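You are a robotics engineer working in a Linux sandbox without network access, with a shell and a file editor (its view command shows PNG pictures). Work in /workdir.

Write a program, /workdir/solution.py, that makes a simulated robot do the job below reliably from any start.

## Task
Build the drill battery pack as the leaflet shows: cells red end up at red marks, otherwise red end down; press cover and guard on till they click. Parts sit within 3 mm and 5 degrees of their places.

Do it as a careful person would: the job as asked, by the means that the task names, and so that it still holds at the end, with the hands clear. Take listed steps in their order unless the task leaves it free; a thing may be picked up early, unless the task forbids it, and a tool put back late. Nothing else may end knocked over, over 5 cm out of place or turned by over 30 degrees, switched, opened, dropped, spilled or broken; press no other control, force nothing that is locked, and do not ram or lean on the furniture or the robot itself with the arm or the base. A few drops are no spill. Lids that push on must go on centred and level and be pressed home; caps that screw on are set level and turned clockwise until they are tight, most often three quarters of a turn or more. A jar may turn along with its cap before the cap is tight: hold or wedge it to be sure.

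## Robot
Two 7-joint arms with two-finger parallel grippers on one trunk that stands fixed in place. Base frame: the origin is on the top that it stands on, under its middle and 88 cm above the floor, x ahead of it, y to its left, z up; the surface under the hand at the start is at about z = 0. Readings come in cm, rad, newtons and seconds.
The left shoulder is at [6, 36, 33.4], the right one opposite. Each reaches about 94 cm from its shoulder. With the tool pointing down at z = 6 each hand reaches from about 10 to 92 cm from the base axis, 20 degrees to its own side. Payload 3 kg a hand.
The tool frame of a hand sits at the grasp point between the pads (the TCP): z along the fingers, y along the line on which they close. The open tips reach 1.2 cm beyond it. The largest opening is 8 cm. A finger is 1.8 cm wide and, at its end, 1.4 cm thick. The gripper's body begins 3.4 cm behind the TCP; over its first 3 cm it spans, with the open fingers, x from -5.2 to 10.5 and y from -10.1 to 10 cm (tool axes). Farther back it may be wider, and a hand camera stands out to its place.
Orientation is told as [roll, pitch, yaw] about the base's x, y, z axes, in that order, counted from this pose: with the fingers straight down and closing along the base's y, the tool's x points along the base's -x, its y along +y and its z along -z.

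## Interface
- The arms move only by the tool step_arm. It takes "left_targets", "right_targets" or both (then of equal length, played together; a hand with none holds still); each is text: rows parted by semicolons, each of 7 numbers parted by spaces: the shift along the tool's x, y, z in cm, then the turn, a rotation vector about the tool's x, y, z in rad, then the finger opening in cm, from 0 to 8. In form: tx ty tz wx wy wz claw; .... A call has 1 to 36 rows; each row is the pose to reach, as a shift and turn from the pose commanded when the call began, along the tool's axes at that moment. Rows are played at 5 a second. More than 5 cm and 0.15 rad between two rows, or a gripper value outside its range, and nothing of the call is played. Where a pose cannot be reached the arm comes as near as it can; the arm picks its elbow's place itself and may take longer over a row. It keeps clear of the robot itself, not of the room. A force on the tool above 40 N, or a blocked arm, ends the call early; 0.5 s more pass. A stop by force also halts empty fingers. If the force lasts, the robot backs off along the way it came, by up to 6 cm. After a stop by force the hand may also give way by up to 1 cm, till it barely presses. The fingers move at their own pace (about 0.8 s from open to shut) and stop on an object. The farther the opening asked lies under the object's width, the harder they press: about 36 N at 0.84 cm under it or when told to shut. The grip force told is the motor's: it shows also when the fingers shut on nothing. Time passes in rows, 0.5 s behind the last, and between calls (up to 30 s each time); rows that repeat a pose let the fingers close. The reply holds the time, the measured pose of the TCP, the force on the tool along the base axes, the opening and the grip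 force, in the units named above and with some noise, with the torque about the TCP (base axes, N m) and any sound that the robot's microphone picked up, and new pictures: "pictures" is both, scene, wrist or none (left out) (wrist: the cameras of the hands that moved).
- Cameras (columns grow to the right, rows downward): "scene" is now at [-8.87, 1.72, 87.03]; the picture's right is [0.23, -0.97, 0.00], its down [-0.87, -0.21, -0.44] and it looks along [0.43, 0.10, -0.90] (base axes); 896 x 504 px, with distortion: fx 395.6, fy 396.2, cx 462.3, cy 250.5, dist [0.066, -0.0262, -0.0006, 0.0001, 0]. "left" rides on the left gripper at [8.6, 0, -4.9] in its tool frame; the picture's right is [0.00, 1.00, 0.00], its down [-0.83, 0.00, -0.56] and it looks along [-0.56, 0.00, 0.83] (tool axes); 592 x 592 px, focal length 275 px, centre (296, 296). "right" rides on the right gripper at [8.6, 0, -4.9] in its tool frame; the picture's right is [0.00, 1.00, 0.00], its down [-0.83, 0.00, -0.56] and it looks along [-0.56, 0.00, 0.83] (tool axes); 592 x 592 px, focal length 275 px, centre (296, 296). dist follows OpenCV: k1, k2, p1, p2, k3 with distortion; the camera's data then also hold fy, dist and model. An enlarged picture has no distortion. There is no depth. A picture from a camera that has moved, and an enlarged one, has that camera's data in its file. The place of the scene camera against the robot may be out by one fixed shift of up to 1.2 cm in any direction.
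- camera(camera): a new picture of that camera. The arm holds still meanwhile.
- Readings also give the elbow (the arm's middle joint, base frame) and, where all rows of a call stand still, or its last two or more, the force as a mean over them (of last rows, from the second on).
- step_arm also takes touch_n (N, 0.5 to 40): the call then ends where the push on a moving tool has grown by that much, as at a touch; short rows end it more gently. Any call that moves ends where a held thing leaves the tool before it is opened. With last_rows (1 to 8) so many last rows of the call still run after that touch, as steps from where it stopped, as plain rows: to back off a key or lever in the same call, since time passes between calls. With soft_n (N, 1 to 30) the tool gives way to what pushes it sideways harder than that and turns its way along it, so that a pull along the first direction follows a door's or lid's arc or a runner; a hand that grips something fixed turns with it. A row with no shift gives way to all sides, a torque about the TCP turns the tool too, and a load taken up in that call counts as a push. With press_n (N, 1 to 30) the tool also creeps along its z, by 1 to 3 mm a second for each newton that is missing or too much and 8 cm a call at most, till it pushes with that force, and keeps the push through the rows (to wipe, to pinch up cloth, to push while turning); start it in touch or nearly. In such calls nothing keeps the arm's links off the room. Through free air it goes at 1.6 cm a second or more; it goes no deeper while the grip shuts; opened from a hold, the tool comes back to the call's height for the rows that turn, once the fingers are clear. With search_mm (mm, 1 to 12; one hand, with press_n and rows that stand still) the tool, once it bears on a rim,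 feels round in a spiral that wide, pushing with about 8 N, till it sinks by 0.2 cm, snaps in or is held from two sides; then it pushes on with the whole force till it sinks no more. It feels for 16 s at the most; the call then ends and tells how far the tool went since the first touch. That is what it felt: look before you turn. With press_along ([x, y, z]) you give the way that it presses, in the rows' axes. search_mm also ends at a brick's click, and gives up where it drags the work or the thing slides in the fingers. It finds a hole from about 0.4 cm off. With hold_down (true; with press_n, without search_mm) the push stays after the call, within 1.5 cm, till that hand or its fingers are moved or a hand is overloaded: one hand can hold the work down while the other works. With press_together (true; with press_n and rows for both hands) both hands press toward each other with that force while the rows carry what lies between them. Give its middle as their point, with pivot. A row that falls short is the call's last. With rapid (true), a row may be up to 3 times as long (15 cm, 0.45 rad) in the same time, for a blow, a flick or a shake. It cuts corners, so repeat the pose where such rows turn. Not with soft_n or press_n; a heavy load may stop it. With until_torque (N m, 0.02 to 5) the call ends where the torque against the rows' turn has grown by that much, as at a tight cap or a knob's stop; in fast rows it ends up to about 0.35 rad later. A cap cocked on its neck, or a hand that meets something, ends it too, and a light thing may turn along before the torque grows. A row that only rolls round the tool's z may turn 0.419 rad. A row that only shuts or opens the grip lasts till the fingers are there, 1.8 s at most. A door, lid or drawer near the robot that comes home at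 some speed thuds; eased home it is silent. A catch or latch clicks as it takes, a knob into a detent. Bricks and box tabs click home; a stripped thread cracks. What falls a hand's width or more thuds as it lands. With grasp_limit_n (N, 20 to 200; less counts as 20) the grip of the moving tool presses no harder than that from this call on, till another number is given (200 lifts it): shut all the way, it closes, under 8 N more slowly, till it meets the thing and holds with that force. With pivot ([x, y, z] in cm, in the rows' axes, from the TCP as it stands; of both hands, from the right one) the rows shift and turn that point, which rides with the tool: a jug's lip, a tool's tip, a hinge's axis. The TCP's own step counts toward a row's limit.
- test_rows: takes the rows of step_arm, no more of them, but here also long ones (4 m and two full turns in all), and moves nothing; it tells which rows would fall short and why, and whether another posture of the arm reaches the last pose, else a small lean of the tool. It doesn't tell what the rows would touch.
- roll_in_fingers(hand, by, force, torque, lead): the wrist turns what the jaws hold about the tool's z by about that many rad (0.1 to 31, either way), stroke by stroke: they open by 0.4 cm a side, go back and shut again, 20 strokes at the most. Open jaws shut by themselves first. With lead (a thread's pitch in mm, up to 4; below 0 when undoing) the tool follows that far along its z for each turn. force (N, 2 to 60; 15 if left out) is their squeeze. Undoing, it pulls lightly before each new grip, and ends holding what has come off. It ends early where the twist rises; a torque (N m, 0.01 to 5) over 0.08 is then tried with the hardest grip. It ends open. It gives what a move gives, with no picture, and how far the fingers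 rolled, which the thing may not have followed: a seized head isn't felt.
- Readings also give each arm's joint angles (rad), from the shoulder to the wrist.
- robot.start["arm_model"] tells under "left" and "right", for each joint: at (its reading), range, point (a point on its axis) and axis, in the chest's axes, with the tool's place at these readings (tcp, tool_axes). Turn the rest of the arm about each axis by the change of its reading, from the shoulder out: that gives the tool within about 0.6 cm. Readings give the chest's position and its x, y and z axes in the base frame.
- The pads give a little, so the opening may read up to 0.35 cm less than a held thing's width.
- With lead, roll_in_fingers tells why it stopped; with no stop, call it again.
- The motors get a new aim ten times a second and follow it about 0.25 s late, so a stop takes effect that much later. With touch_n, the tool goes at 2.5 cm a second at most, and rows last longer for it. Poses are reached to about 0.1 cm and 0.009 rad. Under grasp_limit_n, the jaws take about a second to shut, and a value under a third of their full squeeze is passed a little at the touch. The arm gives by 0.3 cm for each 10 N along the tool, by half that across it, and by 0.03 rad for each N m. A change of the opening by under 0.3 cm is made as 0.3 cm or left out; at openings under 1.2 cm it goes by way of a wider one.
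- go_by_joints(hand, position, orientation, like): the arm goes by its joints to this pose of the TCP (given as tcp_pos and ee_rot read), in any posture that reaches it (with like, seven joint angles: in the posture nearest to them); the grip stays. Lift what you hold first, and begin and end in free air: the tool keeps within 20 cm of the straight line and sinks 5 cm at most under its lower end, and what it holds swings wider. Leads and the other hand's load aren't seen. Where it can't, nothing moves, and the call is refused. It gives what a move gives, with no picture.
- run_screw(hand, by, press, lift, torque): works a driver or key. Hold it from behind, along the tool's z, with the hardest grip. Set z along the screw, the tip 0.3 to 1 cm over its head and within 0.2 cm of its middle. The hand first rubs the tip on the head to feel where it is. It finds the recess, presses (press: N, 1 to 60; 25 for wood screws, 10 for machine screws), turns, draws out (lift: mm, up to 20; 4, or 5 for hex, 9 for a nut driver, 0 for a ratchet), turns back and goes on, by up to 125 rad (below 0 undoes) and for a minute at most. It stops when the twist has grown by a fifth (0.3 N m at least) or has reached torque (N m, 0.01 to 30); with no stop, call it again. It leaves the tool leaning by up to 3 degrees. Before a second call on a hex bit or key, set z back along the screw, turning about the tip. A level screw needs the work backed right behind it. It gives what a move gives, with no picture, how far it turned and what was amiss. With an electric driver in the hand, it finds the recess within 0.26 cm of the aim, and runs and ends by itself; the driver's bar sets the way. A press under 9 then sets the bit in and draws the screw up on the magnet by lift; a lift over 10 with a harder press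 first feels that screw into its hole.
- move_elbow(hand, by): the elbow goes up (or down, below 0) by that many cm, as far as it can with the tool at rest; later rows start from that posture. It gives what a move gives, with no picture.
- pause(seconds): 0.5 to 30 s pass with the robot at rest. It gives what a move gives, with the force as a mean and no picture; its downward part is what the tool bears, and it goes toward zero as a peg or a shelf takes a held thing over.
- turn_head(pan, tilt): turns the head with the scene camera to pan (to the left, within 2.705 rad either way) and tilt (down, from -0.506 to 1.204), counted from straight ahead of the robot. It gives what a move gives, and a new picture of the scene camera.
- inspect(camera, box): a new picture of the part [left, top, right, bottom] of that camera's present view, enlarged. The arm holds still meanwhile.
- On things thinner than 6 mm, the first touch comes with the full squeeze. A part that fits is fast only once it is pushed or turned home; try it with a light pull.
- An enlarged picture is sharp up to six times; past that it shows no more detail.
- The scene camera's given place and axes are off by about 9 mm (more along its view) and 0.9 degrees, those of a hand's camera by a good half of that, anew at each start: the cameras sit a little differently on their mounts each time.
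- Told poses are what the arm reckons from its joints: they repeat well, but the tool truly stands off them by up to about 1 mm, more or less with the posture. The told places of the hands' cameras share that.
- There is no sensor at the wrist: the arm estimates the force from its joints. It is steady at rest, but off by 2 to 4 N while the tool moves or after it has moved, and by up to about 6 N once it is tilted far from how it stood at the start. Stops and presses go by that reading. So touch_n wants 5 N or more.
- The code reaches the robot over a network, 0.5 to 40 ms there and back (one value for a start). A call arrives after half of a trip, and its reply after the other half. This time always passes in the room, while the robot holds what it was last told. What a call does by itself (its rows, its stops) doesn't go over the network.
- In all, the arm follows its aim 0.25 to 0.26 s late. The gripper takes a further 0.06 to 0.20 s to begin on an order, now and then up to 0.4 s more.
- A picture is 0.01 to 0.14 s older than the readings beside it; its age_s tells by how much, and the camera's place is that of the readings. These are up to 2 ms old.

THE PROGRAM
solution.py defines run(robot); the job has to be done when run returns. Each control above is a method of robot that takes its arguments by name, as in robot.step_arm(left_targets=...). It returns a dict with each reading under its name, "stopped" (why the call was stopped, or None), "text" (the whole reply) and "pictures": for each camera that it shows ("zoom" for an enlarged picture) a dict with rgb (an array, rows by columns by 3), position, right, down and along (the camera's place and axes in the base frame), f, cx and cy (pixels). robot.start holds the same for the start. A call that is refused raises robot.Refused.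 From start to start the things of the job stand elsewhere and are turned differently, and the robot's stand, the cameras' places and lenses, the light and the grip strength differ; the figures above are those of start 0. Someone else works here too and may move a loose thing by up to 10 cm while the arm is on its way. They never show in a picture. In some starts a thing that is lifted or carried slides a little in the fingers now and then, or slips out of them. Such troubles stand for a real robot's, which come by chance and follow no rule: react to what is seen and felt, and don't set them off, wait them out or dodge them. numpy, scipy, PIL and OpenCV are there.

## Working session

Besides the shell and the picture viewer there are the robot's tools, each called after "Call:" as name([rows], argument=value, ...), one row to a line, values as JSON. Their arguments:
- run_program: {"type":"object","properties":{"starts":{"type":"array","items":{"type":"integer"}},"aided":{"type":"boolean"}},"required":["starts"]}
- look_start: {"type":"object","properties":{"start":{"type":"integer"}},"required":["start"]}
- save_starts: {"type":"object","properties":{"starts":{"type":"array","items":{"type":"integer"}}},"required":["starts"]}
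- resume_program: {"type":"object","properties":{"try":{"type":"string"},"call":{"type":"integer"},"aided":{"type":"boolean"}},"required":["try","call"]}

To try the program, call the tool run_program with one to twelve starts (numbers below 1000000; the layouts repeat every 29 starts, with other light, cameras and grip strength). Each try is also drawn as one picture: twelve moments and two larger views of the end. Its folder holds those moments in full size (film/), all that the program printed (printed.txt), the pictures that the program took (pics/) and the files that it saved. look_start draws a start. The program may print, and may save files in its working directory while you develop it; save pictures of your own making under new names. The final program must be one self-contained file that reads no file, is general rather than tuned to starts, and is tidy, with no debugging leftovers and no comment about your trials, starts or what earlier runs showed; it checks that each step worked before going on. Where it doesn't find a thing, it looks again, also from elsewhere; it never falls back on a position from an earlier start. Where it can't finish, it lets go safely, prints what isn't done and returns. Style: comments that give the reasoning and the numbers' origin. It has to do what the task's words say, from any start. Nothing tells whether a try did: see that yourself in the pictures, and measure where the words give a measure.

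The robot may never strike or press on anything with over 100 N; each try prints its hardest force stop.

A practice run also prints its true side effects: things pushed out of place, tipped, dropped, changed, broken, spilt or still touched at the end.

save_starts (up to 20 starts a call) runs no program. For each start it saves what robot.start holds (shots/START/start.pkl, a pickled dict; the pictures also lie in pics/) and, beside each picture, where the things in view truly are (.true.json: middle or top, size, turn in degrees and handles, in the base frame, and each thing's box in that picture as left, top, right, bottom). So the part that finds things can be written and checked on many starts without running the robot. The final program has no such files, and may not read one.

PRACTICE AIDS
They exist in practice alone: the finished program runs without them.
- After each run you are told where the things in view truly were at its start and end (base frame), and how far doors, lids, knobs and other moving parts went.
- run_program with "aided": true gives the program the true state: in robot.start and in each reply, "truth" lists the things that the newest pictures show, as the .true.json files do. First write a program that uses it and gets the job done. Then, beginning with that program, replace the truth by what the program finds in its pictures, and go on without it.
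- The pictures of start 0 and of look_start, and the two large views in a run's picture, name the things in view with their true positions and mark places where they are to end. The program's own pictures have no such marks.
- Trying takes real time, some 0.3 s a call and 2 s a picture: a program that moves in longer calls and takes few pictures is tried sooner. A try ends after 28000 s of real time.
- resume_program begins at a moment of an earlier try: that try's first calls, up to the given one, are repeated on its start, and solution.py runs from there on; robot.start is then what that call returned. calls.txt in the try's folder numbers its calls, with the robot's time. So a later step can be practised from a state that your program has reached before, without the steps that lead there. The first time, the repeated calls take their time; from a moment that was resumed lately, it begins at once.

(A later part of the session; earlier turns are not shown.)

```bash
cd /workdir && cat src/e_plan.py
```

```text
# ---------------------------------------------------------------- planning

# A way to hold a part: its pose in the tool frame, its width between the pads, how much wider the
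# fingers open to take it, and a cost.
Hold = namedtuple('Hold', 'frame width gap cost')
Hold.opening = property(lambda hold: min(hold.width + hold.gap, 8))
# A pose of one arm for taking or leaving a part.
Stand = namedtuple('Stand', 'cost arm hold tool joints')
NOWHERE = Stand(np.inf, None, None, None, None)
# Which part to move, and the stands at which that begins and ends.
Route = namedtuple('Route', 'cost part pick place')

CELL_GRIP = 2.2                     # room for the fingertips along a cell: half its length, and less than stands out of a pocket
# Gaps. With the narrow one a finger fits between the two rows of cells, the loose one spans the
# guard's diagonal, and the full one opens the hand all the way.
NARROW, WIDE, LOOSE, FULL = 0.6, 1.4, 2.6, 8
PITCHES = (0, 0.25, -0.25, -0.35, 0.45, -0.45, 0.65)
# Costs for keeping none, one, two, ... of the chart's margins.
FINGER_COSTS = np.array([np.inf, 1.5, 0.6, 0.1, 0, 0])
HAND_COSTS = np.array([np.inf, 6, 3, 1, 0.3, 0])
HANDOVER_COST, DETOUR_COST, WORST_COST = 2.5, 3, 30
SHOVE_COST = 20                     # a shoved part may turn instead of moving, so any cheaper route goes first
# A finger that pushes a part starts this far short of it. A shove moves it by once or twice the width of the box on the hand.
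RUN_UP, SHOVES = 0.5, (3.5, 7.0)


def tip_depth(pitch):
    """How far the fingertips' lowest edge lies under the TCP, with 0.25 to spare."""
    return TIP * np.cos(pitch) + 0.9 * abs(np.sin(pitch)) + 0.25


def cell_hold(red_free, lean=0.0, offset=0.0, grip=CELL_GRIP):
    """A cell held by one end; the other end leans this far from the tool's z, away from the camera."""
    frame = turn(y=-lean) @ shift(offset, 0, CELL_HALF - grip + tip_depth(lean)) @ turn(x=0 if red_free else PI)
    return Hold(frame, 2 * CELL_R, WIDE, 0.0)


def holds(part):
    """The ways to hold a part as it lies. Leaning gains reach and room; a deep grip outlasts a slide."""
    if part.kind == 'cell' and part.upright:
        ways = [cell_hold(part.frame[2, 2] < 0, lean)._replace(cost=4 * lean ** 2 + 2 * (lean < 0))
                for lean in (0, 0.25, -0.2, 0.45, 0.65)]
    elif part.kind == 'cell':
        ways = [cell_hold(red_free, PI / 2 - pitch, tip_depth(pitch) - CELL_R + rise, grip)
                ._replace(cost=2 * pitch ** 2 + 4 * rise + 2 * (CELL_GRIP - grip))
                for pitch, rise, grip, red_free in product((0, 0.15, 0.25, 0.32, 0.36, 0.4, 0.44, 0.6, 0.8), (0, 0.3),
                                                           (CELL_GRIP, 1.9, 1.6), (False, True))]
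    else:
        x, half, _, low, high, _ = SHAPES[part.kind][-1]    # the tower, the chimney or the guard itself
        rises = (0, 0.35, 0.6) if part.kind == 'guard' else (0,)
        ways = [Hold(inverse(tool_pose((x, 0, max(high - 2, low + tip_depth(pitch)) + rise), quarter * PI / 2, pitch)),
                     2 * half[1 - quarter % 2], WIDE, 4 * pitch ** 2 + 4 * rise)
                for pitch, rise, quarter in product(PITCHES, rises, range(4))]
    extra = {NARROW: 3, LOOSE: 3, FULL: 4} if part.kind == 'guard' or part.kind == 'cell' and not part.upright else {NARROW: 3}
    return ways + [way._replace(gap=gap, cost=way.cost + cost) for gap, cost in extra.items() for way in ways]


def spun(frame, count):
    return [frame @ turn(z=2 * PI * k / count) for k in range(count)]


def alike(part, hold):
    """The poses as which a part can be taken from above with this hold.

    A cell looks the same in many. And fingers that are wide apart may come down askew or off to
    one side, where the hand has more room, since they turn and sweep a light part as they close.
    """
    frames = [part.frame]
    if part.kind == 'cell' and part.upright:
        frames = spun(part.frame, 24)
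    elif part.kind == 'cell':
        level = part.frame @ turn(z=np.arctan2(-part.frame[2, 1], -part.frame[2, 0]))   # its x points down
        frames = ([level @ turn(x=yaw) for yaw in (0.2, -0.2, 0.4, -0.4)] if hold.gap == LOOSE else
                  [level @ turn(z=roll) for roll in (0, 0.08, -0.08)])
    elif part.kind == 'guard' and hold.gap >= LOOSE:
        level = shift(*apply(part.frame, (0, 0, GUARD_TOP / 2))) @ shift(z=-GUARD_TOP / 2)
        frames = [level @ turn(z=heading(part.frame) + yaw) for yaw in np.linspace(-PI / 4, PI / 4, 9)]
    if hold.gap == FULL:
        aside = ((hold.opening - hold.width) / 2 - RUN_UP) * hold.frame[1, :3]          # along the tool's y
        frames = [frame @ shift(*share * aside) for frame in frames for share in (0.6, -0.6, 1, -1)]
    return frames


def stand_costs(tools, opening, chart):
    """The costs of poses of the tool for coming close to things."""
    return (FINGER_COSTS[chart.room(apply_all(tools, finger_points(opening)), 0)]
            + HAND_COSTS[chart.room(apply_all(tools, HAND_POINTS))])


def best_stand(arm, hold, frames, opening, chart, limit=WORST_COST, avoid=()):
    """The cheapest clear and reachable pose with the held part at one of the frames.

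    Room is quick to look up and postures are slow to find, so the search goes in the order of
    room and ends where no later pose can gain 0.4 on the best one.
    """
    tools = np.reshape(frames, (-1, 4, 4)) @ inverse(hold.frame)
    span = np.linalg.norm(apply_all(tools, arm.flange[None])[:, 0] - arm.pivots[0], axis=1)
    possible = (span < 86) & (tools[:, 2, 2] < 0.9)     # stretched out, the arm spans 86 to its flange
    tools, span = tools[possible], span[possible]
    if not len(tools):
        return NOWHERE
    costs = (stand_costs(tools, opening, chart)
             + 4 * np.maximum(tools[:, 2, 2], 0)                                # pointing up, the wrist hangs low
             + 0.1 * (1 - tools[:, :3, 0] @ arm.aim[:3, 0]))                    # a short turn is quicker
    for side, tried in avoid:
        costs += 6 * (side == arm.side) * (np.linalg.norm((tools - tried) * (5, 5, 5, 1), axis=(1, 2)) < 2.5)
    best = NOWHERE
    for k in np.argsort(costs + 0.01 * abs(span - 50)):
        if costs[k] + 0.4 > min(best.cost, limit):
            break
        joints = arm.posture(tools[k], chart=chart)
        if joints is None:
            continue
        # Close to the shoulder, the way straight up can be harder on the arm than the pose itself.
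        line = [joints]
        for rise in (7, 16, 25) if span[k] < 35 else ():
            line.append(None if line[-1] is None else arm.posture(shift(z=rise) @ tools[k], line[-1]))
        cost = costs[k] + (np.inf if line[-1] is None else arm.strain(np.array(line)).max())
        if cost < min(best.cost, limit):
            best = Stand(cost, arm, hold, tools[k], joints)
    return best


def other_end(hold):
    """How the second hand holds a cell that it has taken by the free end."""
    return cell_hold(hold.frame[:3, 2] @ hold.frame[:3, 3] < 0)


def best_route(arms, scene, parts, goals, avoid, limit=WORST_COST, exact=True):
    """The cheapest route of one of the parts to one of the goals, or None.

    If the two stands are of different arms, the part is a cell and changes hands in between.
    """
    chart, best, places = Chart(scene), None, {}

    def place_for(arm, hold):
        key = arm.side, hold.frame.round(3).tobytes()
        if key not in places:
            places[key] = best_stand(arm, hold, goals, hold.width + NARROW / 2, chart)
        return places[key]

    def serves(part, hold):
        # The guard is too small to show its lean in the fingers, so for the pack it is taken level and square.
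        return not exact or part.kind != 'guard' or part.frame[2, 2] > 0.997 and hold.gap < LOOSE

    parts = sorted(parts, key=lambda part: length(part.frame[:2, 3] - scene.case[:2, 3]))
    options = [(hold.cost + HANDOVER_COST * (giver is not taker), part, hold, giver, taker)
               for part in parts for hold in holds(part) for giver, taker in product(arms, arms)
               if serves(part, hold) and (giver is taker or part.kind == 'cell')]
    for cost, part, hold, giver, taker in sorted(options, key=lambda option: option[0]):
        if cost + 0.4 > limit:
            break
        place = place_for(taker, hold if giver is taker else other_end(hold))
        cost += place.cost
        if cost + 0.4 < limit:
            pick = best_stand(giver, hold, alike(part, hold), hold.opening, chart, limit - cost, avoid)
            if pick.arm:
                limit = cost + pick.cost
                best = Route(limit, part, pick, place)
    return best


def shoves(arms, scene, part, avoid):
    """The stands from which one finger of the open hand can push a part aside, each with the way it goes.

    The hand is then off to one side, and higher than in a grip, the more so as it rolls onto that
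    finger. So it keeps clear of what hangs over the part.
    """
    if part.kind == 'guard':
        ways = spun(shift(*apply(part.frame, (0, 0, GUARD_TOP / 2))) @ turn(z=heading(scene.case)), 12)
    elif part.kind == 'cell' and not part.upright:      # it rolls across its axis
        ways = spun(shift(*part.frame[:3, 3]) @ turn(z=np.arctan2(part.frame[1, 2], part.frame[0, 2])), 2)
    else:
        return []
    chart, found = Chart(scene, [part]), []
    for way in ways:                                    # the push goes along its y
        body = apply(inverse(way) @ part.frame, skin(part.kind, 0.8))
        # The fingertip's lowest corner pushes, best low down and at the part's middle. A finger's
        # face lies 4 from the hand's middle, and its back 5.4.
        options = list(product((0, 0.8, -0.8), (-0.5, -0.15, 0.2), ((4, 0), (4, 0.3), (-5.4, 0)), (0, PI), PITCHES))
        tools = np.array([way @ shift(x, body[:, 1].min() - RUN_UP, z) @ turn(x=roll) @ tool_pose((0, face, 0), yaw, pitch)
                          @ shift(0.9 * np.sign(pitch), 0, -TIP) for x, z, (face, roll), yaw, pitch in options])
        costs, worst = np.array([0.5 * abs(x) + z + 0.5 + 2 * roll for x, z, (_, roll), _, _ in options]), 0
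        for distance in np.arange(0, RUN_UP + max(SHOVES) + 0.1, 0.5):
            moved = shift(*distance * way[:3, 1])
            worst = np.maximum(worst, stand_costs(moved @ tools, 8, chart))
            if distance - RUN_UP in SHOVES and chart.room(apply(moved @ way, 0.5 * body), 0):     # the part needs room too
                easy = tools[costs + worst < (costs + worst).min() + 0.5]
                stand = min((best_stand(arm, Hold(np.eye(4), 8, 0, 0), easy, 8, chart, avoid=avoid) for arm in arms),
                            key=lambda each: each.cost)
                if stand.arm:
                    found.append((stand._replace(cost=max(stand.cost, (costs + worst).min())), (distance - RUN_UP) * way[:3, 1]))
    return found


def meetings(giver, taker, chart):
    """Pairs of stands, the easiest first, at which the taker has the free end of the giver's cell."""
    hold = other_end(giver.hold)
    body = cKDTree(apply(inverse(giver.hold.frame), HAND_POINTS))
    rolls = [roll for roll in (0, PI)                   # the fingers stay parallel and the hands 1.5 cm apart
             if body.query(apply(turn(z=roll) @ inverse(hold.frame), HAND_POINTS))[0].min() > 1.5]
    # The cell's free end points across to the taker's side, midway between the two arms.
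    across = np.sign(taker.pivots[0, 1]) * np.sign(giver.hold.frame[:3, 2] @ giver.hold.frame[:3, 3])
    found = []
    for slope, slant, (x, z) in product((0, 0.5, -0.5), (0, 0.5, -0.5), ((38, 30), (34, 32))):
        if sum(give.cost + take.cost < 2.5 for give, take in found) > 3:
            break
        for frame in spun(shift(x, 0, z) @ turn(z=slant) @ turn(x=slope - across * PI / 2), 8):
            give = best_stand(giver, giver.hold, [frame], 4, chart, 5)
            if give.arm:
                take = best_stand(taker, hold, [frame @ turn(z=roll) for roll in rolls], 4, chart, 5)
                if take.arm:
                    found.append((give, take))
    return sorted(found, key=lambda pair: pair[0].cost + pair[1].cost)


def free_spots(scene, part, count=3):
    """Poses for a part on level wood, with room for the hand all round and within both arms' reach."""
    chart = Chart(scene, [part])
    grid = apply(at_height(scene.case, 0), block((-34, 34), (-6, 20), (0, 0), 1.5))
    axes = turn(z=heading(scene.case))
    half = np.add(SHAPES[part.kind][0][1], 0.5 if part.kind in ('plate', 'cover') else 1.3)
    plan = grid[:, None] + apply(axes, block((-half[0], half[0]), (-half[1], half[1]), (0.3, 0.3), 0.8))
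    on_board = scene.inside(BOARD, plan)
    grid[:, 2] = BOARD_TOP * on_board.any(1)
    plan[..., 2] += grid[:, 2:]
    room = chart.room(plan, 0) * (on_board.all(1) == on_board.any(1))
    # The hand reaches out by 11 from the fingers, and passes over what is lower than 5.
    clear = cv2.distanceTransform(np.uint8(chart.layers[0].reshape(chart.shape) < 5), cv2.DIST_L2, 3) * chart.grain
    order = np.argsort(np.linalg.norm(grid[:, :2] - (36, 5), axis=1) / 4 - room
                       - np.minimum(clear.reshape(-1)[chart.index(grid)], 12))
    spots = []
    for spot in grid[order][room[order] > 1]:
        if len(spots) < count and all(length(spot - other) > 5 for other in spots):
            spots.append(spot)
    if part.kind == 'cell':
        return [frame for spot in spots for end in (0, PI) for frame in spun(shift(*spot) @ shift(z=CELL_HALF) @ turn(x=end), 8)]
    return [frame for spot in spots for frame in spun(shift(*spot) @ axes, 4 if part.kind == 'guard' else 2)]
```

```bash
cd /workdir && head -c 29000 src/f_job.py
```

```text
# ---------------------------------------------------------------- the job

# Heights of the parts' frames in the finished pack, over the case's top face.
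SEATS = {'cell': 0.15, 'plate': 2.3, 'cover': -1.1, 'guard': 6.1}
# How far over its seat a part is measured in the hand: clear of the pack even if it has slid and tipped.
HOVERS = {'cell': 6, 'plate': 5, 'cover': 11, 'guard': 3}
# A part that stops higher than this over its seat has caught on a rim.
CAUGHT = {'cell': 0.5, 'plate': 0.35, 'cover': 0.9, 'guard': 0.9}
TOUCH = 8                           # N; the force reading wanders by up to 4 N while the tool moves
FAR_SIDE = 54                       # behind this x stand tall machines with levers, so swings stay short of it

# Where the hands look from: x and y from the case's middle, z, yaw, pitch. Close-ups of the case
# from three sides calibrate the camera; wide views from both long sides of the board show the parts,
# and slanting ones from its two ends show how high the things behind it are.
FIRST_LOOKS = {'left': [(38, 19, 28, 0, 0.4), (38, 5, 34, 0, 0.4), (38, 32, 38, 0, 0.4)],
               'right': [(36, 2, 30, 0, 0.3), (36, -15, 34, 0, 0.3), (36, 20, 34, 0, 0.3)]}
CLOSE_UPS = {'left': [(9, -5, 17, 0, 0.5), (6, -6, 20, -PI / 2, 0), (7, -3, 20, -PI, 0)],
             'right': [(6, -7, 14, 0, 0.6), (3.6, 0.4, 16, PI / 2, 0), (-0.8, 0, 16, PI, 0)]}
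WIDE_VIEWS = {'left': [(13, 24, 34, -PI, 0.1), (10, 34, 38, -0.7 * PI, 0.2), (8, 28, 36, 0, 0.4), (1, 27, 46, 0, 0.45)],
              'right': [(13, 13, 30, PI, 0.1), (11.5, -5, 30, PI, 0), (10, -26, 30, 0.8 * PI, 0), (0, -22, 38, 0, 0.45),
                        (-2, 8, 38, 0, 0.45)]}
TOP_VIEW = (6, 0, 20, 0, 0.6)       # at this pitch the camera looks straight down


class Lost(Trouble):
    """A part is not where it was thought to be."""


class Job:
    def __init__(self, robot):
        self.robot = robot
        self.arms = self.right, self.left = Arm(robot, 'right'), Arm(robot, 'left')
        self.scene, self.red_up = None, {}              # red_up tells each pocket's mark, by (column, row)
        self.avoid = []                                 # grips that went wrong
        self.unclicked = []                             # parts that are in place but have not clicked

    def other(self, arm):
        return self.left if arm is self.right else self.right

    # -- getting about

    def glide(self, arm, *goals, **options):
        arrived = arm.glide(*goals, **options)
        self.check_load(arm)
        return arrived

    def check_load(self, arm):
        if arm.load and arm.opening < arm.hold.width - 0.7:
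            part, arm.load = arm.load, None
            raise Lost(f'the {part.kind} slipped out of the {arm.side} hand')

    def outfit(self, arm):
        """Points on a hand and on its load, which may have slid, in the tool frame."""
        if not arm.load:
            return np.r_[HAND_POINTS, finger_points(arm.grip)]
        load = apply(arm.hold.frame, skin(arm.load.kind, 0.8))
        return np.r_[HAND_POINTS, finger_points(arm.hold.width), load + (0, 0, 1.5)]

    def swing_over(self, arm, goal, joints=None):
        """Lifts the hand and swings it above the goal at the lowest clear height; returns whether there is one."""
        other, points = self.other(arm), self.outfit(arm)
        chart = Chart(self.scene, [arm.load, other.load]) if self.scene else None
        beside = cKDTree(apply(other.tool, self.outfit(other)))
        refused = set()
        for needed, height in product((4, 2), (16, 22, 30, 40)):
            start, end = (at_height(each, max(each[2, 3], height)) for each in (arm.aim, goal))
            first, last = arm.posture(start, arm.joints), arm.posture(end, joints)
            if first is None or last is None or height in refused:
                continue
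            path = np.linspace(first, last, 3 + int(14 * abs(last - first).max()))
            tools = arm.forward(path)[0]
            swept = apply_all(tools, points)
            under_way = np.linalg.norm(tools[:, None, :2, 3] - tools[[0, -1], :2, 3], axis=2).min(1) > 12
            if (swept[under_way, :, 0] > FAR_SIDE).any():
                continue
            if chart and min(chart.room(swept).min(), chart.room(arm.link_points(path)).min() + 3) < needed:
                continue
            if beside.query(swept.reshape(-1, 3), distance_upper_bound=2)[0].min() < 2:
                continue
            arm.parked = False
            if start[2, 3] > arm.aim[2, 3] + 0.3 and not self.glide(arm, start, pace=4):
                raise Trouble(f'the {arm.side} hand was stopped on its way up')
            arrived = arm.swing(end, last)
            self.check_load(arm)
            if arrived:
                return True
            if arrived is not None:
                raise Lost(f'the {arm.side} hand was stopped on its way')
            refused.add(height)
        return False

    def travel(self, arm, goal, joints=None):
        """Brings the hand above the goal. Where one swing would go too wide, it comes in close to the robot between two."""
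        hub = tool_pose((34, 0.45 * arm.pivots[0, 1], 38))
        if not (self.swing_over(arm, goal, joints) or self.swing_over(arm, hub) and self.swing_over(arm, goal, joints)):
            raise Trouble(f'the {arm.side} hand has no clear way')

    def park(self, arm):
        """Takes an arm high up and out to its own side."""
        if not arm.parked:
            self.travel(arm, tool_pose((28, 1.55 * arm.pivots[0, 1], 48)))
            arm.parked = True

    # -- looking

    def visit(self, arm, spot, origin, lift=0):
        """Goes to a looking place; returns whether it could."""
        x, y, z, yaw, pitch = spot
        self.park(self.other(arm))
        try:
            self.travel(arm, tool_pose((origin[0] + x, origin[1] + y, z + lift), yaw, pitch))
        except Trouble:
            return False
        return True

    def calibrate(self, arm, lift):
        """Finds the case, and from it the camera's mount and white balance. Returns the wide views taken.

        The close-ups give the mount's place. Its roll shows best in the wide views, which lie far apart.
        """
        for spot in FIRST_LOOKS[arm.side]:
            if arm.case is None and self.visit(arm, spot, (0, 0), lift):
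                first = arm.look()
                arm.case = find_case(first, (spot[0] - 6, spot[1]), 30)
        if arm.case is None:
            raise Trouble('the case is nowhere to be seen')
        sightings, misses = [], []

        def sight(view):
            rough = find_case(view, arm.case[:2, 3], 10)
            if rough is not None:
                seen, share = fit_part([view], 'case', rough, [1, 1, 1, 0.1, 0.1, 0.1], (0.5, 0.25, 0.12, 0.08))
                if share > 0.7:
                    sightings.append((view, inverse(view.frame) @ seen))
                    arm.case, miss = calibrate(arm.camera, sightings)
                    misses.append(miss)
            return view

        sight(first)
        close = [sight(arm.look(apply(arm.case, block((-9, 9), (-5, 5), (0, 0), 20))))
                 for spot in CLOSE_UPS[arm.side] if self.visit(arm, spot, arm.case[:2, 3], lift)]
        wide = [first] + [sight(view) for view in self.look_around(arm, lift)]
        if len(close) < 2 or len(sightings) < 4 or misses[-1] > 0.12:
            raise Trouble(f'the {arm.side} camera could not be calibrated')
        colours = mark_colours(close, arm.case)
        self.red_up = {pocket: green < 0.6 * red for pocket, (red, green, _) in colours.items()}
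        white = np.median([colour for pocket, colour in colours.items() if not self.red_up[pocket]], axis=0)
        arm.camera.balance = np.float32(white.mean() / white)
        return wide

    def look_around(self, arm, lift):
        return [arm.look() for spot in WIDE_VIEWS[arm.side] if self.visit(arm, spot, arm.case[:2, 3], lift)]

    def survey(self, lift):
        """The first look at everything. The start pictures count too."""
        for arm in self.arms:
            arm.case, arm.camera = None, Camera()
        views = [arm.view(self.robot.start['pictures'][arm.side]) for arm in self.arms
                 if length(arm.tool[:3, 3] - self.robot.start[arm.side + '_tcp_pos']) < 0.01]
        for arm in self.arms:                           # straight back, away from the machines
            if arm.aim[0, 3] > 40:
                arm.glide(shift(x=38 - arm.aim[0, 3]) @ arm.aim, pace=4)
        for arm in (self.left, self.right):
            views += self.calibrate(arm, lift)
        self.scene = Scene(self.right.case)
        self.find_parts(views, [])

    def find_parts(self, views, known):
        """Finds the loose parts anew, other than the known ones; returns whether none is missing."""
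        scene = self.scene
        scene.parts = list(known)
        for kind, count in COUNTS.items():
            scene.find(views, kind, count - sum(part.kind == kind for part in [*scene.packed.values(), *known]))
        scene.carve(views)
        return len(scene.parts) + len(scene.packed) == sum(COUNTS.values())

    def check_cells(self):
        """Sees from above which pockets are filled rightly, and returns the cells that are upside down."""
        arm, wrong = self.right, []
        if not self.visit(arm, TOP_VIEW, arm.case[:2, 3]):
            raise Trouble('the case cannot be looked into')
        views = [arm.look(apply(arm.case, block((-9, 9), (-5, 5), (0, 3), 20)))]
        for pocket, red_up in self.red_up.items():
            seat = self.seats(pocket)[0]
            upright = shift(*seat[:3, 3])
            # Each end shows its colour in a ring between its contact and its rim.
            green, red = (shown(views, apply(upright, ring((radius + CELL_R) / 2, CELL_HALF)), colour) > 0.55
                          for radius, colour in zip(CONTACT_R, ('green', 'red')))
            self.scene.packed.pop(pocket, None)
            if red if red_up else green:
                self.scene.packed[pocket] = Part('cell', seat)
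            elif red or green:
                wrong.append(Part('cell', seat @ turn(x=PI)))
        return wrong

    def look_again(self, failures):
        """A new survey, from a little higher each time. The second arm joins in if a part is missing or trouble lasts."""
        wrong = [] if 'plate' in self.scene.packed else self.check_cells()
        views = []
        for arm in self.arms:
            views += self.look_around(arm, 2 * (failures - 1))
            if self.find_parts(views, wrong) and failures < 2:
                break

    def find_held(self, viewer, holder):
        """Measures where the holder's part sits in its fingers, for it may have slid and tipped.

        Returns whether the part could be made out.
        """
        kind, tool, held = holder.load.kind, holder.tool, holder.hold.frame
        points = apply(tool @ held, skin(kind, 0.8))
        view = viewer.look(np.r_[points + 1, points - (1, 1, 2)])
        reaches = (0.6, 0.3, 0.15, 0.08)
        # Pads that hold it well leave it free only to move along their faces. Mostly it has not moved at all.
        fits = [fit_part([view], kind, tool @ held, [0.5, 0.08, 0.5, 0.01, 0.2, 0.01], reaches[first:], tool[:3, :3])
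                for first in (2, 0)]
        best = fits[int(fits[1][1] > fits[0][1] + 0.02)]
        for sag, across, pivot, along in product((0, 0.15, -0.15), (0, 0.7, -0.7), (0, 0.25, -0.25), (0, 0.7, 1.4)):
            if best[1] < 0.75:
                guess = tool @ turn(x=sag, y=pivot) @ shift(across, 0, along) @ held
                fit = fit_part([view], kind, guess, [0.5, 0.3, 0.5, 0.1, 0.2, 0.03], reaches, tool[:3, :3])
                best = max(best, fit, key=lambda each: each[1])
        if best[1] > 0.5:
            holder.hold = holder.hold._replace(frame=inverse(tool) @ best[0])
        return best[1] > 0.5

    # -- taking and leaving

    def reach(self, part, stand):
        """Looks at a part from just above, in case it has been moved, and brings the fingers down beside it."""
        arm, hold = stand.arm, stand.hold
        self.park(self.other(arm))
        self.travel(arm, shift(z=6) @ stand.tool, stand.joints)
        arm.grip = hold.opening
        if not arm.glide(shift(z=6) @ stand.tool, hold=1):
            raise Trouble(f'the {arm.side} hand did not get above the {part.kind}')
        view = arm.look()
        frame, share = self.scene.refit(view, part)
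        if share < 0.5 or length(frame[:3, 3] - part.frame[:3, 3]) > 0.9:
            raise Lost(f'the {part.kind} is not where it was')
        taken = frame @ inverse(part.frame) @ stand.tool @ hold.frame
        part.frame = frame
        self.scene.carve([view])
        stand = best_stand(arm, hold, [taken], arm.grip, Chart(self.scene))
        if not stand.arm or not arm.can_glide(shift(z=5) @ stand.tool, stand.tool):
            raise Trouble(f'there is no room to take the {part.kind} this way')
        if not arm.glide(shift(z=5) @ stand.tool, stand.tool, pace=1, hold=1, touch_n=TOUCH):
            raise Lost(f'the {arm.side} hand touched something on its way to the {part.kind}')

    def shove(self, part, stand, move):
        """Pushes a part aside, slowly so that it does not roll on."""
        arm = stand.arm
        self.avoid.append((arm.side, stand.tool))
        self.reach(part, stand)
        start, way = arm.aim, unit(move)
        arm.glide(shift(*move + way * RUN_UP) @ start, pace=0.25, hold=1, touch_n=TOUCH)
        part.frame = shift(*way * max((arm.tool - start)[:3, 3] @ way - RUN_UP, 0)) @ part.frame
        if not arm.glide(shift(*-way) @ arm.aim, shift(*-way) @ shift(z=6) @ arm.aim, pace=1):
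            raise Lost(f'the {arm.side} hand did not get clear of the {part.kind}')
        self.avoid.pop()

    def grasp(self, arm, part, hold):
        arm.set_grip(0)
        over = 0.2                                      # the pads give, so the opening reads low rather than high
        if part.kind == 'guard' and hold.gap >= LOOSE:  # it may stay askew, up to its diagonal, and slip square later
            hold, over = hold._replace(width=2 * min(GUARD_HALF)), 1.6
        elif part.kind == 'guard' and abs(arm.opening - hold.width) > 0.22:
            # Its sides differ by only 0.4, so the fingers tell better than a picture which they have.
            hold = hold._replace(frame=hold.frame @ turn(z=PI / 2), width=2 * sum(GUARD_HALF) - hold.width)
        if not -0.4 < arm.opening - hold.width < over:
            arm.set_grip(hold.opening)
            raise Lost(f'the {arm.side} hand did not get hold of the {part.kind}')
        arm.load, arm.hold = part, hold

    def let_go(self, arm, retreat, gap):
        part, arm.load = arm.load, None
        part.frame = arm.tool @ arm.hold.frame
        arm.set_grip(max(arm.hold.width, arm.opening) + gap)
        if not arm.glide(retreat, pace=2):
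            raise Lost(f'the {arm.side} hand did not get clear of the {part.kind}')

    def hand_over(self, giver):
        """Passes a cell to the other hand, which takes it by its free end."""
        taker, part = self.other(giver), giver.load
        for give, take in meetings(giver, taker, Chart(self.scene, [part]))[:8]:
            try:
                self.park(taker)
                self.travel(giver, give.tool, give.joints)
                self.travel(taker, take.tool @ shift(z=-7), take.joints)
                break
            except Lost:
                raise
            except Trouble:
                continue
        else:
            raise Trouble('the hands cannot meet')
        taker.grip = take.hold.opening
        if not (self.glide(giver, give.tool) and taker.glide(take.tool @ shift(z=-5), hold=1)):
            raise Trouble('the hands did not meet')
        planned = give.tool @ giver.hold.frame
        if not self.find_held(taker, giver):
            taker.glide(take.tool @ shift(z=-7))
            raise Trouble(f'the cell cannot be made out in the {giver.side} hand')
        tool = giver.tool @ giver.hold.frame @ inverse(planned) @ take.tool
        try:
            if not taker.glide(tool @ shift(z=-3), tool, pace=0.6, hold=1, touch_n=TOUCH):
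                raise Trouble('the taking hand touched something')
            self.grasp(taker, part, take.hold)
        except Trouble:
            taker.glide(tool @ shift(z=-7))
            raise
        self.let_go(giver, giver.aim @ shift(z=-7), WIDE)
        self.park(giver)

    def bring_above(self, arm, goals, hover, exact=True):
        """Carries the load over the best of the goals and returns the tool's pose for setting it there."""
        kind, chart = arm.load.kind, Chart(self.scene, [arm.load])
        trim = arm.case @ inverse(self.scene.case)      # each arm has its own small errors of place

        def plan(frames):
            # The last 0.3 cm are left to touch, so fingertips that come a little low are no obstacle.
            stand = best_stand(arm, arm.hold, shift(z=0.3) @ frames, arm.hold.width + NARROW / 2, chart)
            if not stand.arm:
                raise Trouble(f'the {arm.side} hand has no room to set the {kind} down')
            return stand._replace(tool=shift(z=-0.3) @ stand.tool)

        self.park(self.other(arm))
        stand = plan(np.array(goals))
        self.travel(arm, shift(z=hover) @ stand.tool, stand.joints)
        for _ in range(3):                              # a part that hangs loosely tips again when it is righted
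            above = shift(z=hover) @ trim @ stand.tool
            if not self.glide(arm, at_height(above, max(arm.aim[2, 3], above[2, 3])), above):
                raise Trouble(f'the {arm.side} hand did not get the {kind} above its place')
            if not self.find_held(arm, arm) and exact:
                raise Trouble(f'the {kind} cannot be made out in the {arm.side} hand')
            last, stand = stand, plan((stand.tool @ stand.hold.frame)[None])
            if length(between(last.tool, stand.tool) * (1, 1, 1, 8, 8, 8)) < 0.6:
                return trim @ stand.tool
        raise Trouble(f'the {kind} does not stay put in the {arm.side} hand')

    def lower(self, arm, tool):
        """Lowers the load to a pose of the tool, or until it touches; returns how far above it stopped."""
        self.glide(arm, at_height(tool, arm.aim[2, 3] - 0.5), shift(z=-0.15) @ tool, pace=0.45, touch_n=TOUCH)
        return arm.tool[2, 3] - tool[2, 3]

    def set_aside(self, arm, goals):
        """Stands the load on bare wood."""
        if self.lower(arm, self.bring_above(arm, goals, 5, exact=False)) > 0.9:
            raise Trouble(f'the {arm.load.kind} met something before it stood')
        self.let_go(arm, shift(z=5) @ arm.aim, WIDE)

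    def seats(self, step):
        """The poses of a part that finish a step."""
        case = self.scene.case
        if step in self.red_up:
            column, row = step
            return spun(case @ shift(column * PITCH, row * ROW, SEATS['cell']) @ turn(x=0 if self.red_up[step] else PI), 4)
        if step == 'guard':
            return spun(case @ shift(TOWER_X, 0, SEATS[step]), 2)
        return [case @ shift(z=SEATS[step])]

    def fit_in(self, arm, step):
        """Lowers the load into its seat by touch, feeling for the way in where it catches."""
        part, clicks = arm.load, arm.clicks
        for _ in range(3):
            tool = self.bring_above(arm, self.seats(step), HOVERS[part.kind])
            if self.lower(arm, tool) > CAUGHT[part.kind]:
                arm.push(10, 3, search_mm=3)
                self.check_load(arm)
            if arm.tool[2, 3] - tool[2, 3] < CAUGHT[part.kind]:
                break
        else:
            raise Trouble(f'the {part.kind} does not go in')
        fast = step in ('cover', 'guard') and self.press_home(arm, clicks)
        self.let_go(arm, at_height(arm.aim, max(16, arm.aim[2, 3] + 6)), NARROW)
        if part.kind != 'cell' and not fast:            # the cells are looked at together
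            self.confirm(arm, part)
        self.scene.parts.remove(part)
        self.scene.packed[step] = Part(part.kind, self.seats(step)[0])
        if step in ('cover', 'guard') and not fast:
            self.unclicked.append(step)
            self.press_on_top(step)

    def press_home(self, arm, clicks):
        """Presses harder and harder until there is one more click than so many; returns whether there is."""
        for force in (20, 30, 30):
            if arm.clicks == clicks:
                arm.push(force, 8)
        if arm.clicks == clicks:                        # 30 N is the most to be asked for; each further mm adds 3 N
            arm.glide(shift(z=-0.25) @ arm.aim, pace=0.05, hold=3)
        arm.push(3, 8)                                  # else the hand would spring down when it lets go
        return arm.clicks > clicks

    def press_on_top(self, kind):
        """Presses a part home with shut fingertips, which cannot slide along it as a grip can."""
        x, top = (-1, COVER_TOP) if kind == 'cover' else (0, GUARD_TOP)     # beside the cover's chimney
        spot = self.scene.packed[kind].frame @ tool_pose((x, 0, top + TIP + 3))
        chart = Chart(self.scene)
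        stand = min((best_stand(arm, Hold(np.eye(4), 0, 0, 0), spun(spot, 4), 0, chart) for arm in self.arms),
                    key=lambda each: each.cost)
        if not stand.arm:
            raise Trouble(f'no hand can press on the {kind}')
        arm, clicks = stand.arm, stand.arm.clicks
        self.park(self.other(arm))
        self.travel(arm, stand.tool, stand.joints)
        arm.set_grip(0)
        fast = arm.glide(stand.tool) and self.lower(arm, shift(z=-3) @ stand.tool) < 1.5 and self.press_home(arm, clicks)
        arm.glide(shift(z=3) @ stand.tool)
        if not fast:
            raise Trouble(f'the {kind} does not click')
        self.unclicked.remove(kind)

    def confirm(self, arm, part):
        """Looks whether a part that has been let go sits at its place, rather than on a pin or a rim."""
        seat, view = arm.case @ inverse(self.scene.case) @ self.seats(part.kind)[0], arm.look()
        frame, share = seat, 0.0
        for rise, lean in ((0, 0), (1, 0), (0.5, 0.07), (0.5, -0.07), (2, 0)):
            if share < 0.7:
                fit = fit_part([view], part.kind, seat @ shift(z=rise) @ turn(y=lean), [0.3, 0.3, 0.3, 0.05, 0.05, 0.05],
                               (0.6, 0.3, 0.15, 0.1))
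                frame, share = max((frame, share), fit, key=lambda each: each[1])
        if share < 0.5 and shown([view], apply(seat, probes(part.kind, -0.3)), SHAPES[part.kind][0][5]) < 0.3:
            raise Lost(f'the {part.kind} is not on the pack')
        if share > 0.6 and length(between(seat, frame) * (1, 1, 1, 5, 5, 5)) > CAUGHT[part.kind] + 0.15:
            part.frame = frame
            raise Trouble(f'the {part.kind} sits askew')

    # -- the steps

    def fetch(self, route):
        """Takes a route's part into the hand that is to set it down, and returns that arm."""
        _, part, pick, place = route
        self.avoid.append((pick.arm.side, pick.tool))
        self.reach(part, pick)
        self.grasp(pick.arm, part, pick.hold)
        if place.arm is not pick.arm:
            self.hand_over(pick.arm)
        self.avoid.pop()
        return place.arm

    def plan(self, parts, step, limit=WORST_COST):
        """The best route for a step, or None; and the free spots, if it first leads to one of those.

        Only the guard is easier to take for such a detour, as any grip will do for it then.
        """
        direct = best_route(self.arms, self.scene, parts, self.seats(step), self.avoid, limit)
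        limit = (direct.cost if direct else limit) - DETOUR_COST
        if limit > 0 and (step == 'guard' or not direct):
            spots = free_spots(self.scene, parts[0])
            aside = best_route(self.arms, self.scene, parts, spots, self.avoid, limit, exact=False)
            if aside:
                return aside._replace(cost=aside.cost + DETOUR_COST), spots
        return direct, None

    def plan_shove(self, parts, step, limit):
        """The best shove after which a step costs less than the limit, the shove included, or None."""
        best = None
        for part in parts:
            frame = part.frame
            for stand, move in shoves(self.arms, self.scene, part, self.avoid):
                part.frame = shift(*move) @ frame
                route, _ = self.plan([part], step, limit - stand.cost)
                part.frame = frame
                if route:
                    best, limit = (part, stand, move), stand.cost + route.cost
        return best

    def do(self, step):
        """Puts one part into the pack. One that lies awkwardly is first shoved aside or set down better."""
        kind = 'cell' if step in self.red_up else step
        for _ in range(5):
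            parts = [part for part in self.scene.parts if part.kind == kind]
            if not parts:
                raise Lost(f'there is no {kind} to be seen')
            parts = [part for part in parts if self.scene.inside(JIG, part.frame[:3, 3], -1)] or parts  # those are in the way
            route, spots = self.plan(parts, step)
            cost = route.cost if route else WORST_COST
            shove = self.plan_shove(parts, step, cost) if cost > SHOVE_COST else None
            if shove:
                self.shove(*shove)
            elif not route:
                raise Lost(f'no hand can take the {kind}')
            elif spots:
                self.set_aside(self.fetch(route), spots)
            else:
                return self.fit_in(self.fetch(route), step)
        raise Trouble(f'the {kind} cannot be brought to the pack')

    def steps_left(self):
        """The leaflet's steps that are not done: back row, front row, plate, cover, guard."""
        back = int(np.sign(self.scene.case[0, 1]))      # the row that is farther from the robot
        steps = [(column, row) for row in (back, -back) for column in range(-2, 3)] + ['plate', 'cover', 'guard']
        return [step for step in steps if step not in self.scene.packed]

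    def build(self):
        """Works through the steps. After a trouble, what is held is put down and what is lost is looked for."""
        failures, lost = 0, False
        for _ in range(60):                             # the 13 steps, with plenty of repeats
            try:
                if not self.scene:
                    self.survey(2 * failures)
                for arm in self.arms:
                    if arm.load:
                        self.set_aside(arm, free_spots(self.scene, arm.load))
                if lost:
                    self.look_again(failures)
                    lost = False
                if self.steps_left()[0] == 'plate' and (self.check_cells() or self.steps_left()[0] != 'plate'):
                    raise Lost('a cell is not in its pocket as marked')
                self.do(self.steps_left()[0])
                failures = 0
            except (Trouble, self.robot.Refused) as trouble:
                failures, lost = failures + 1, bool(self.scene) and (lost or isinstance(trouble, Lost))
                print(f'Trouble: {trouble}.')
            if failures == 6 or self.scene and not self.steps_left():
                break

    def withdraw(self, arm):
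        """Leaves the hand empty and clear. A part that is still held goes down on whatever is under it."""
        try:
            if arm.load:
                start = arm.aim
                self.lower(arm, at_height(start, TIP))
                self.let_go(arm, start, WIDE)
            self.park(arm)
        except (Trouble, self.robot.Refused) as trouble:
            print(f'Trouble: {trouble}.')

    def report(self):
        if not self.scene:
            return 'Not done: the whole pack.'
        left = self.steps_left()
        cells = sum(step in self.red_up for step in left)
        missing = ([f'{cells} of the cells'] * (cells > 0) + [f'the {step}' for step in left[cells:]]
                   + [f"the {kind}'s click" for kind in self.unclicked])
        return f"Not done: {', '.join(missing)}." if missing else 'The pack is built.'


def run(robot):
    job = Job(robot)
    job.build()
    for arm in job.arms:
        job.withdraw(arm)
    print(job.report())
```

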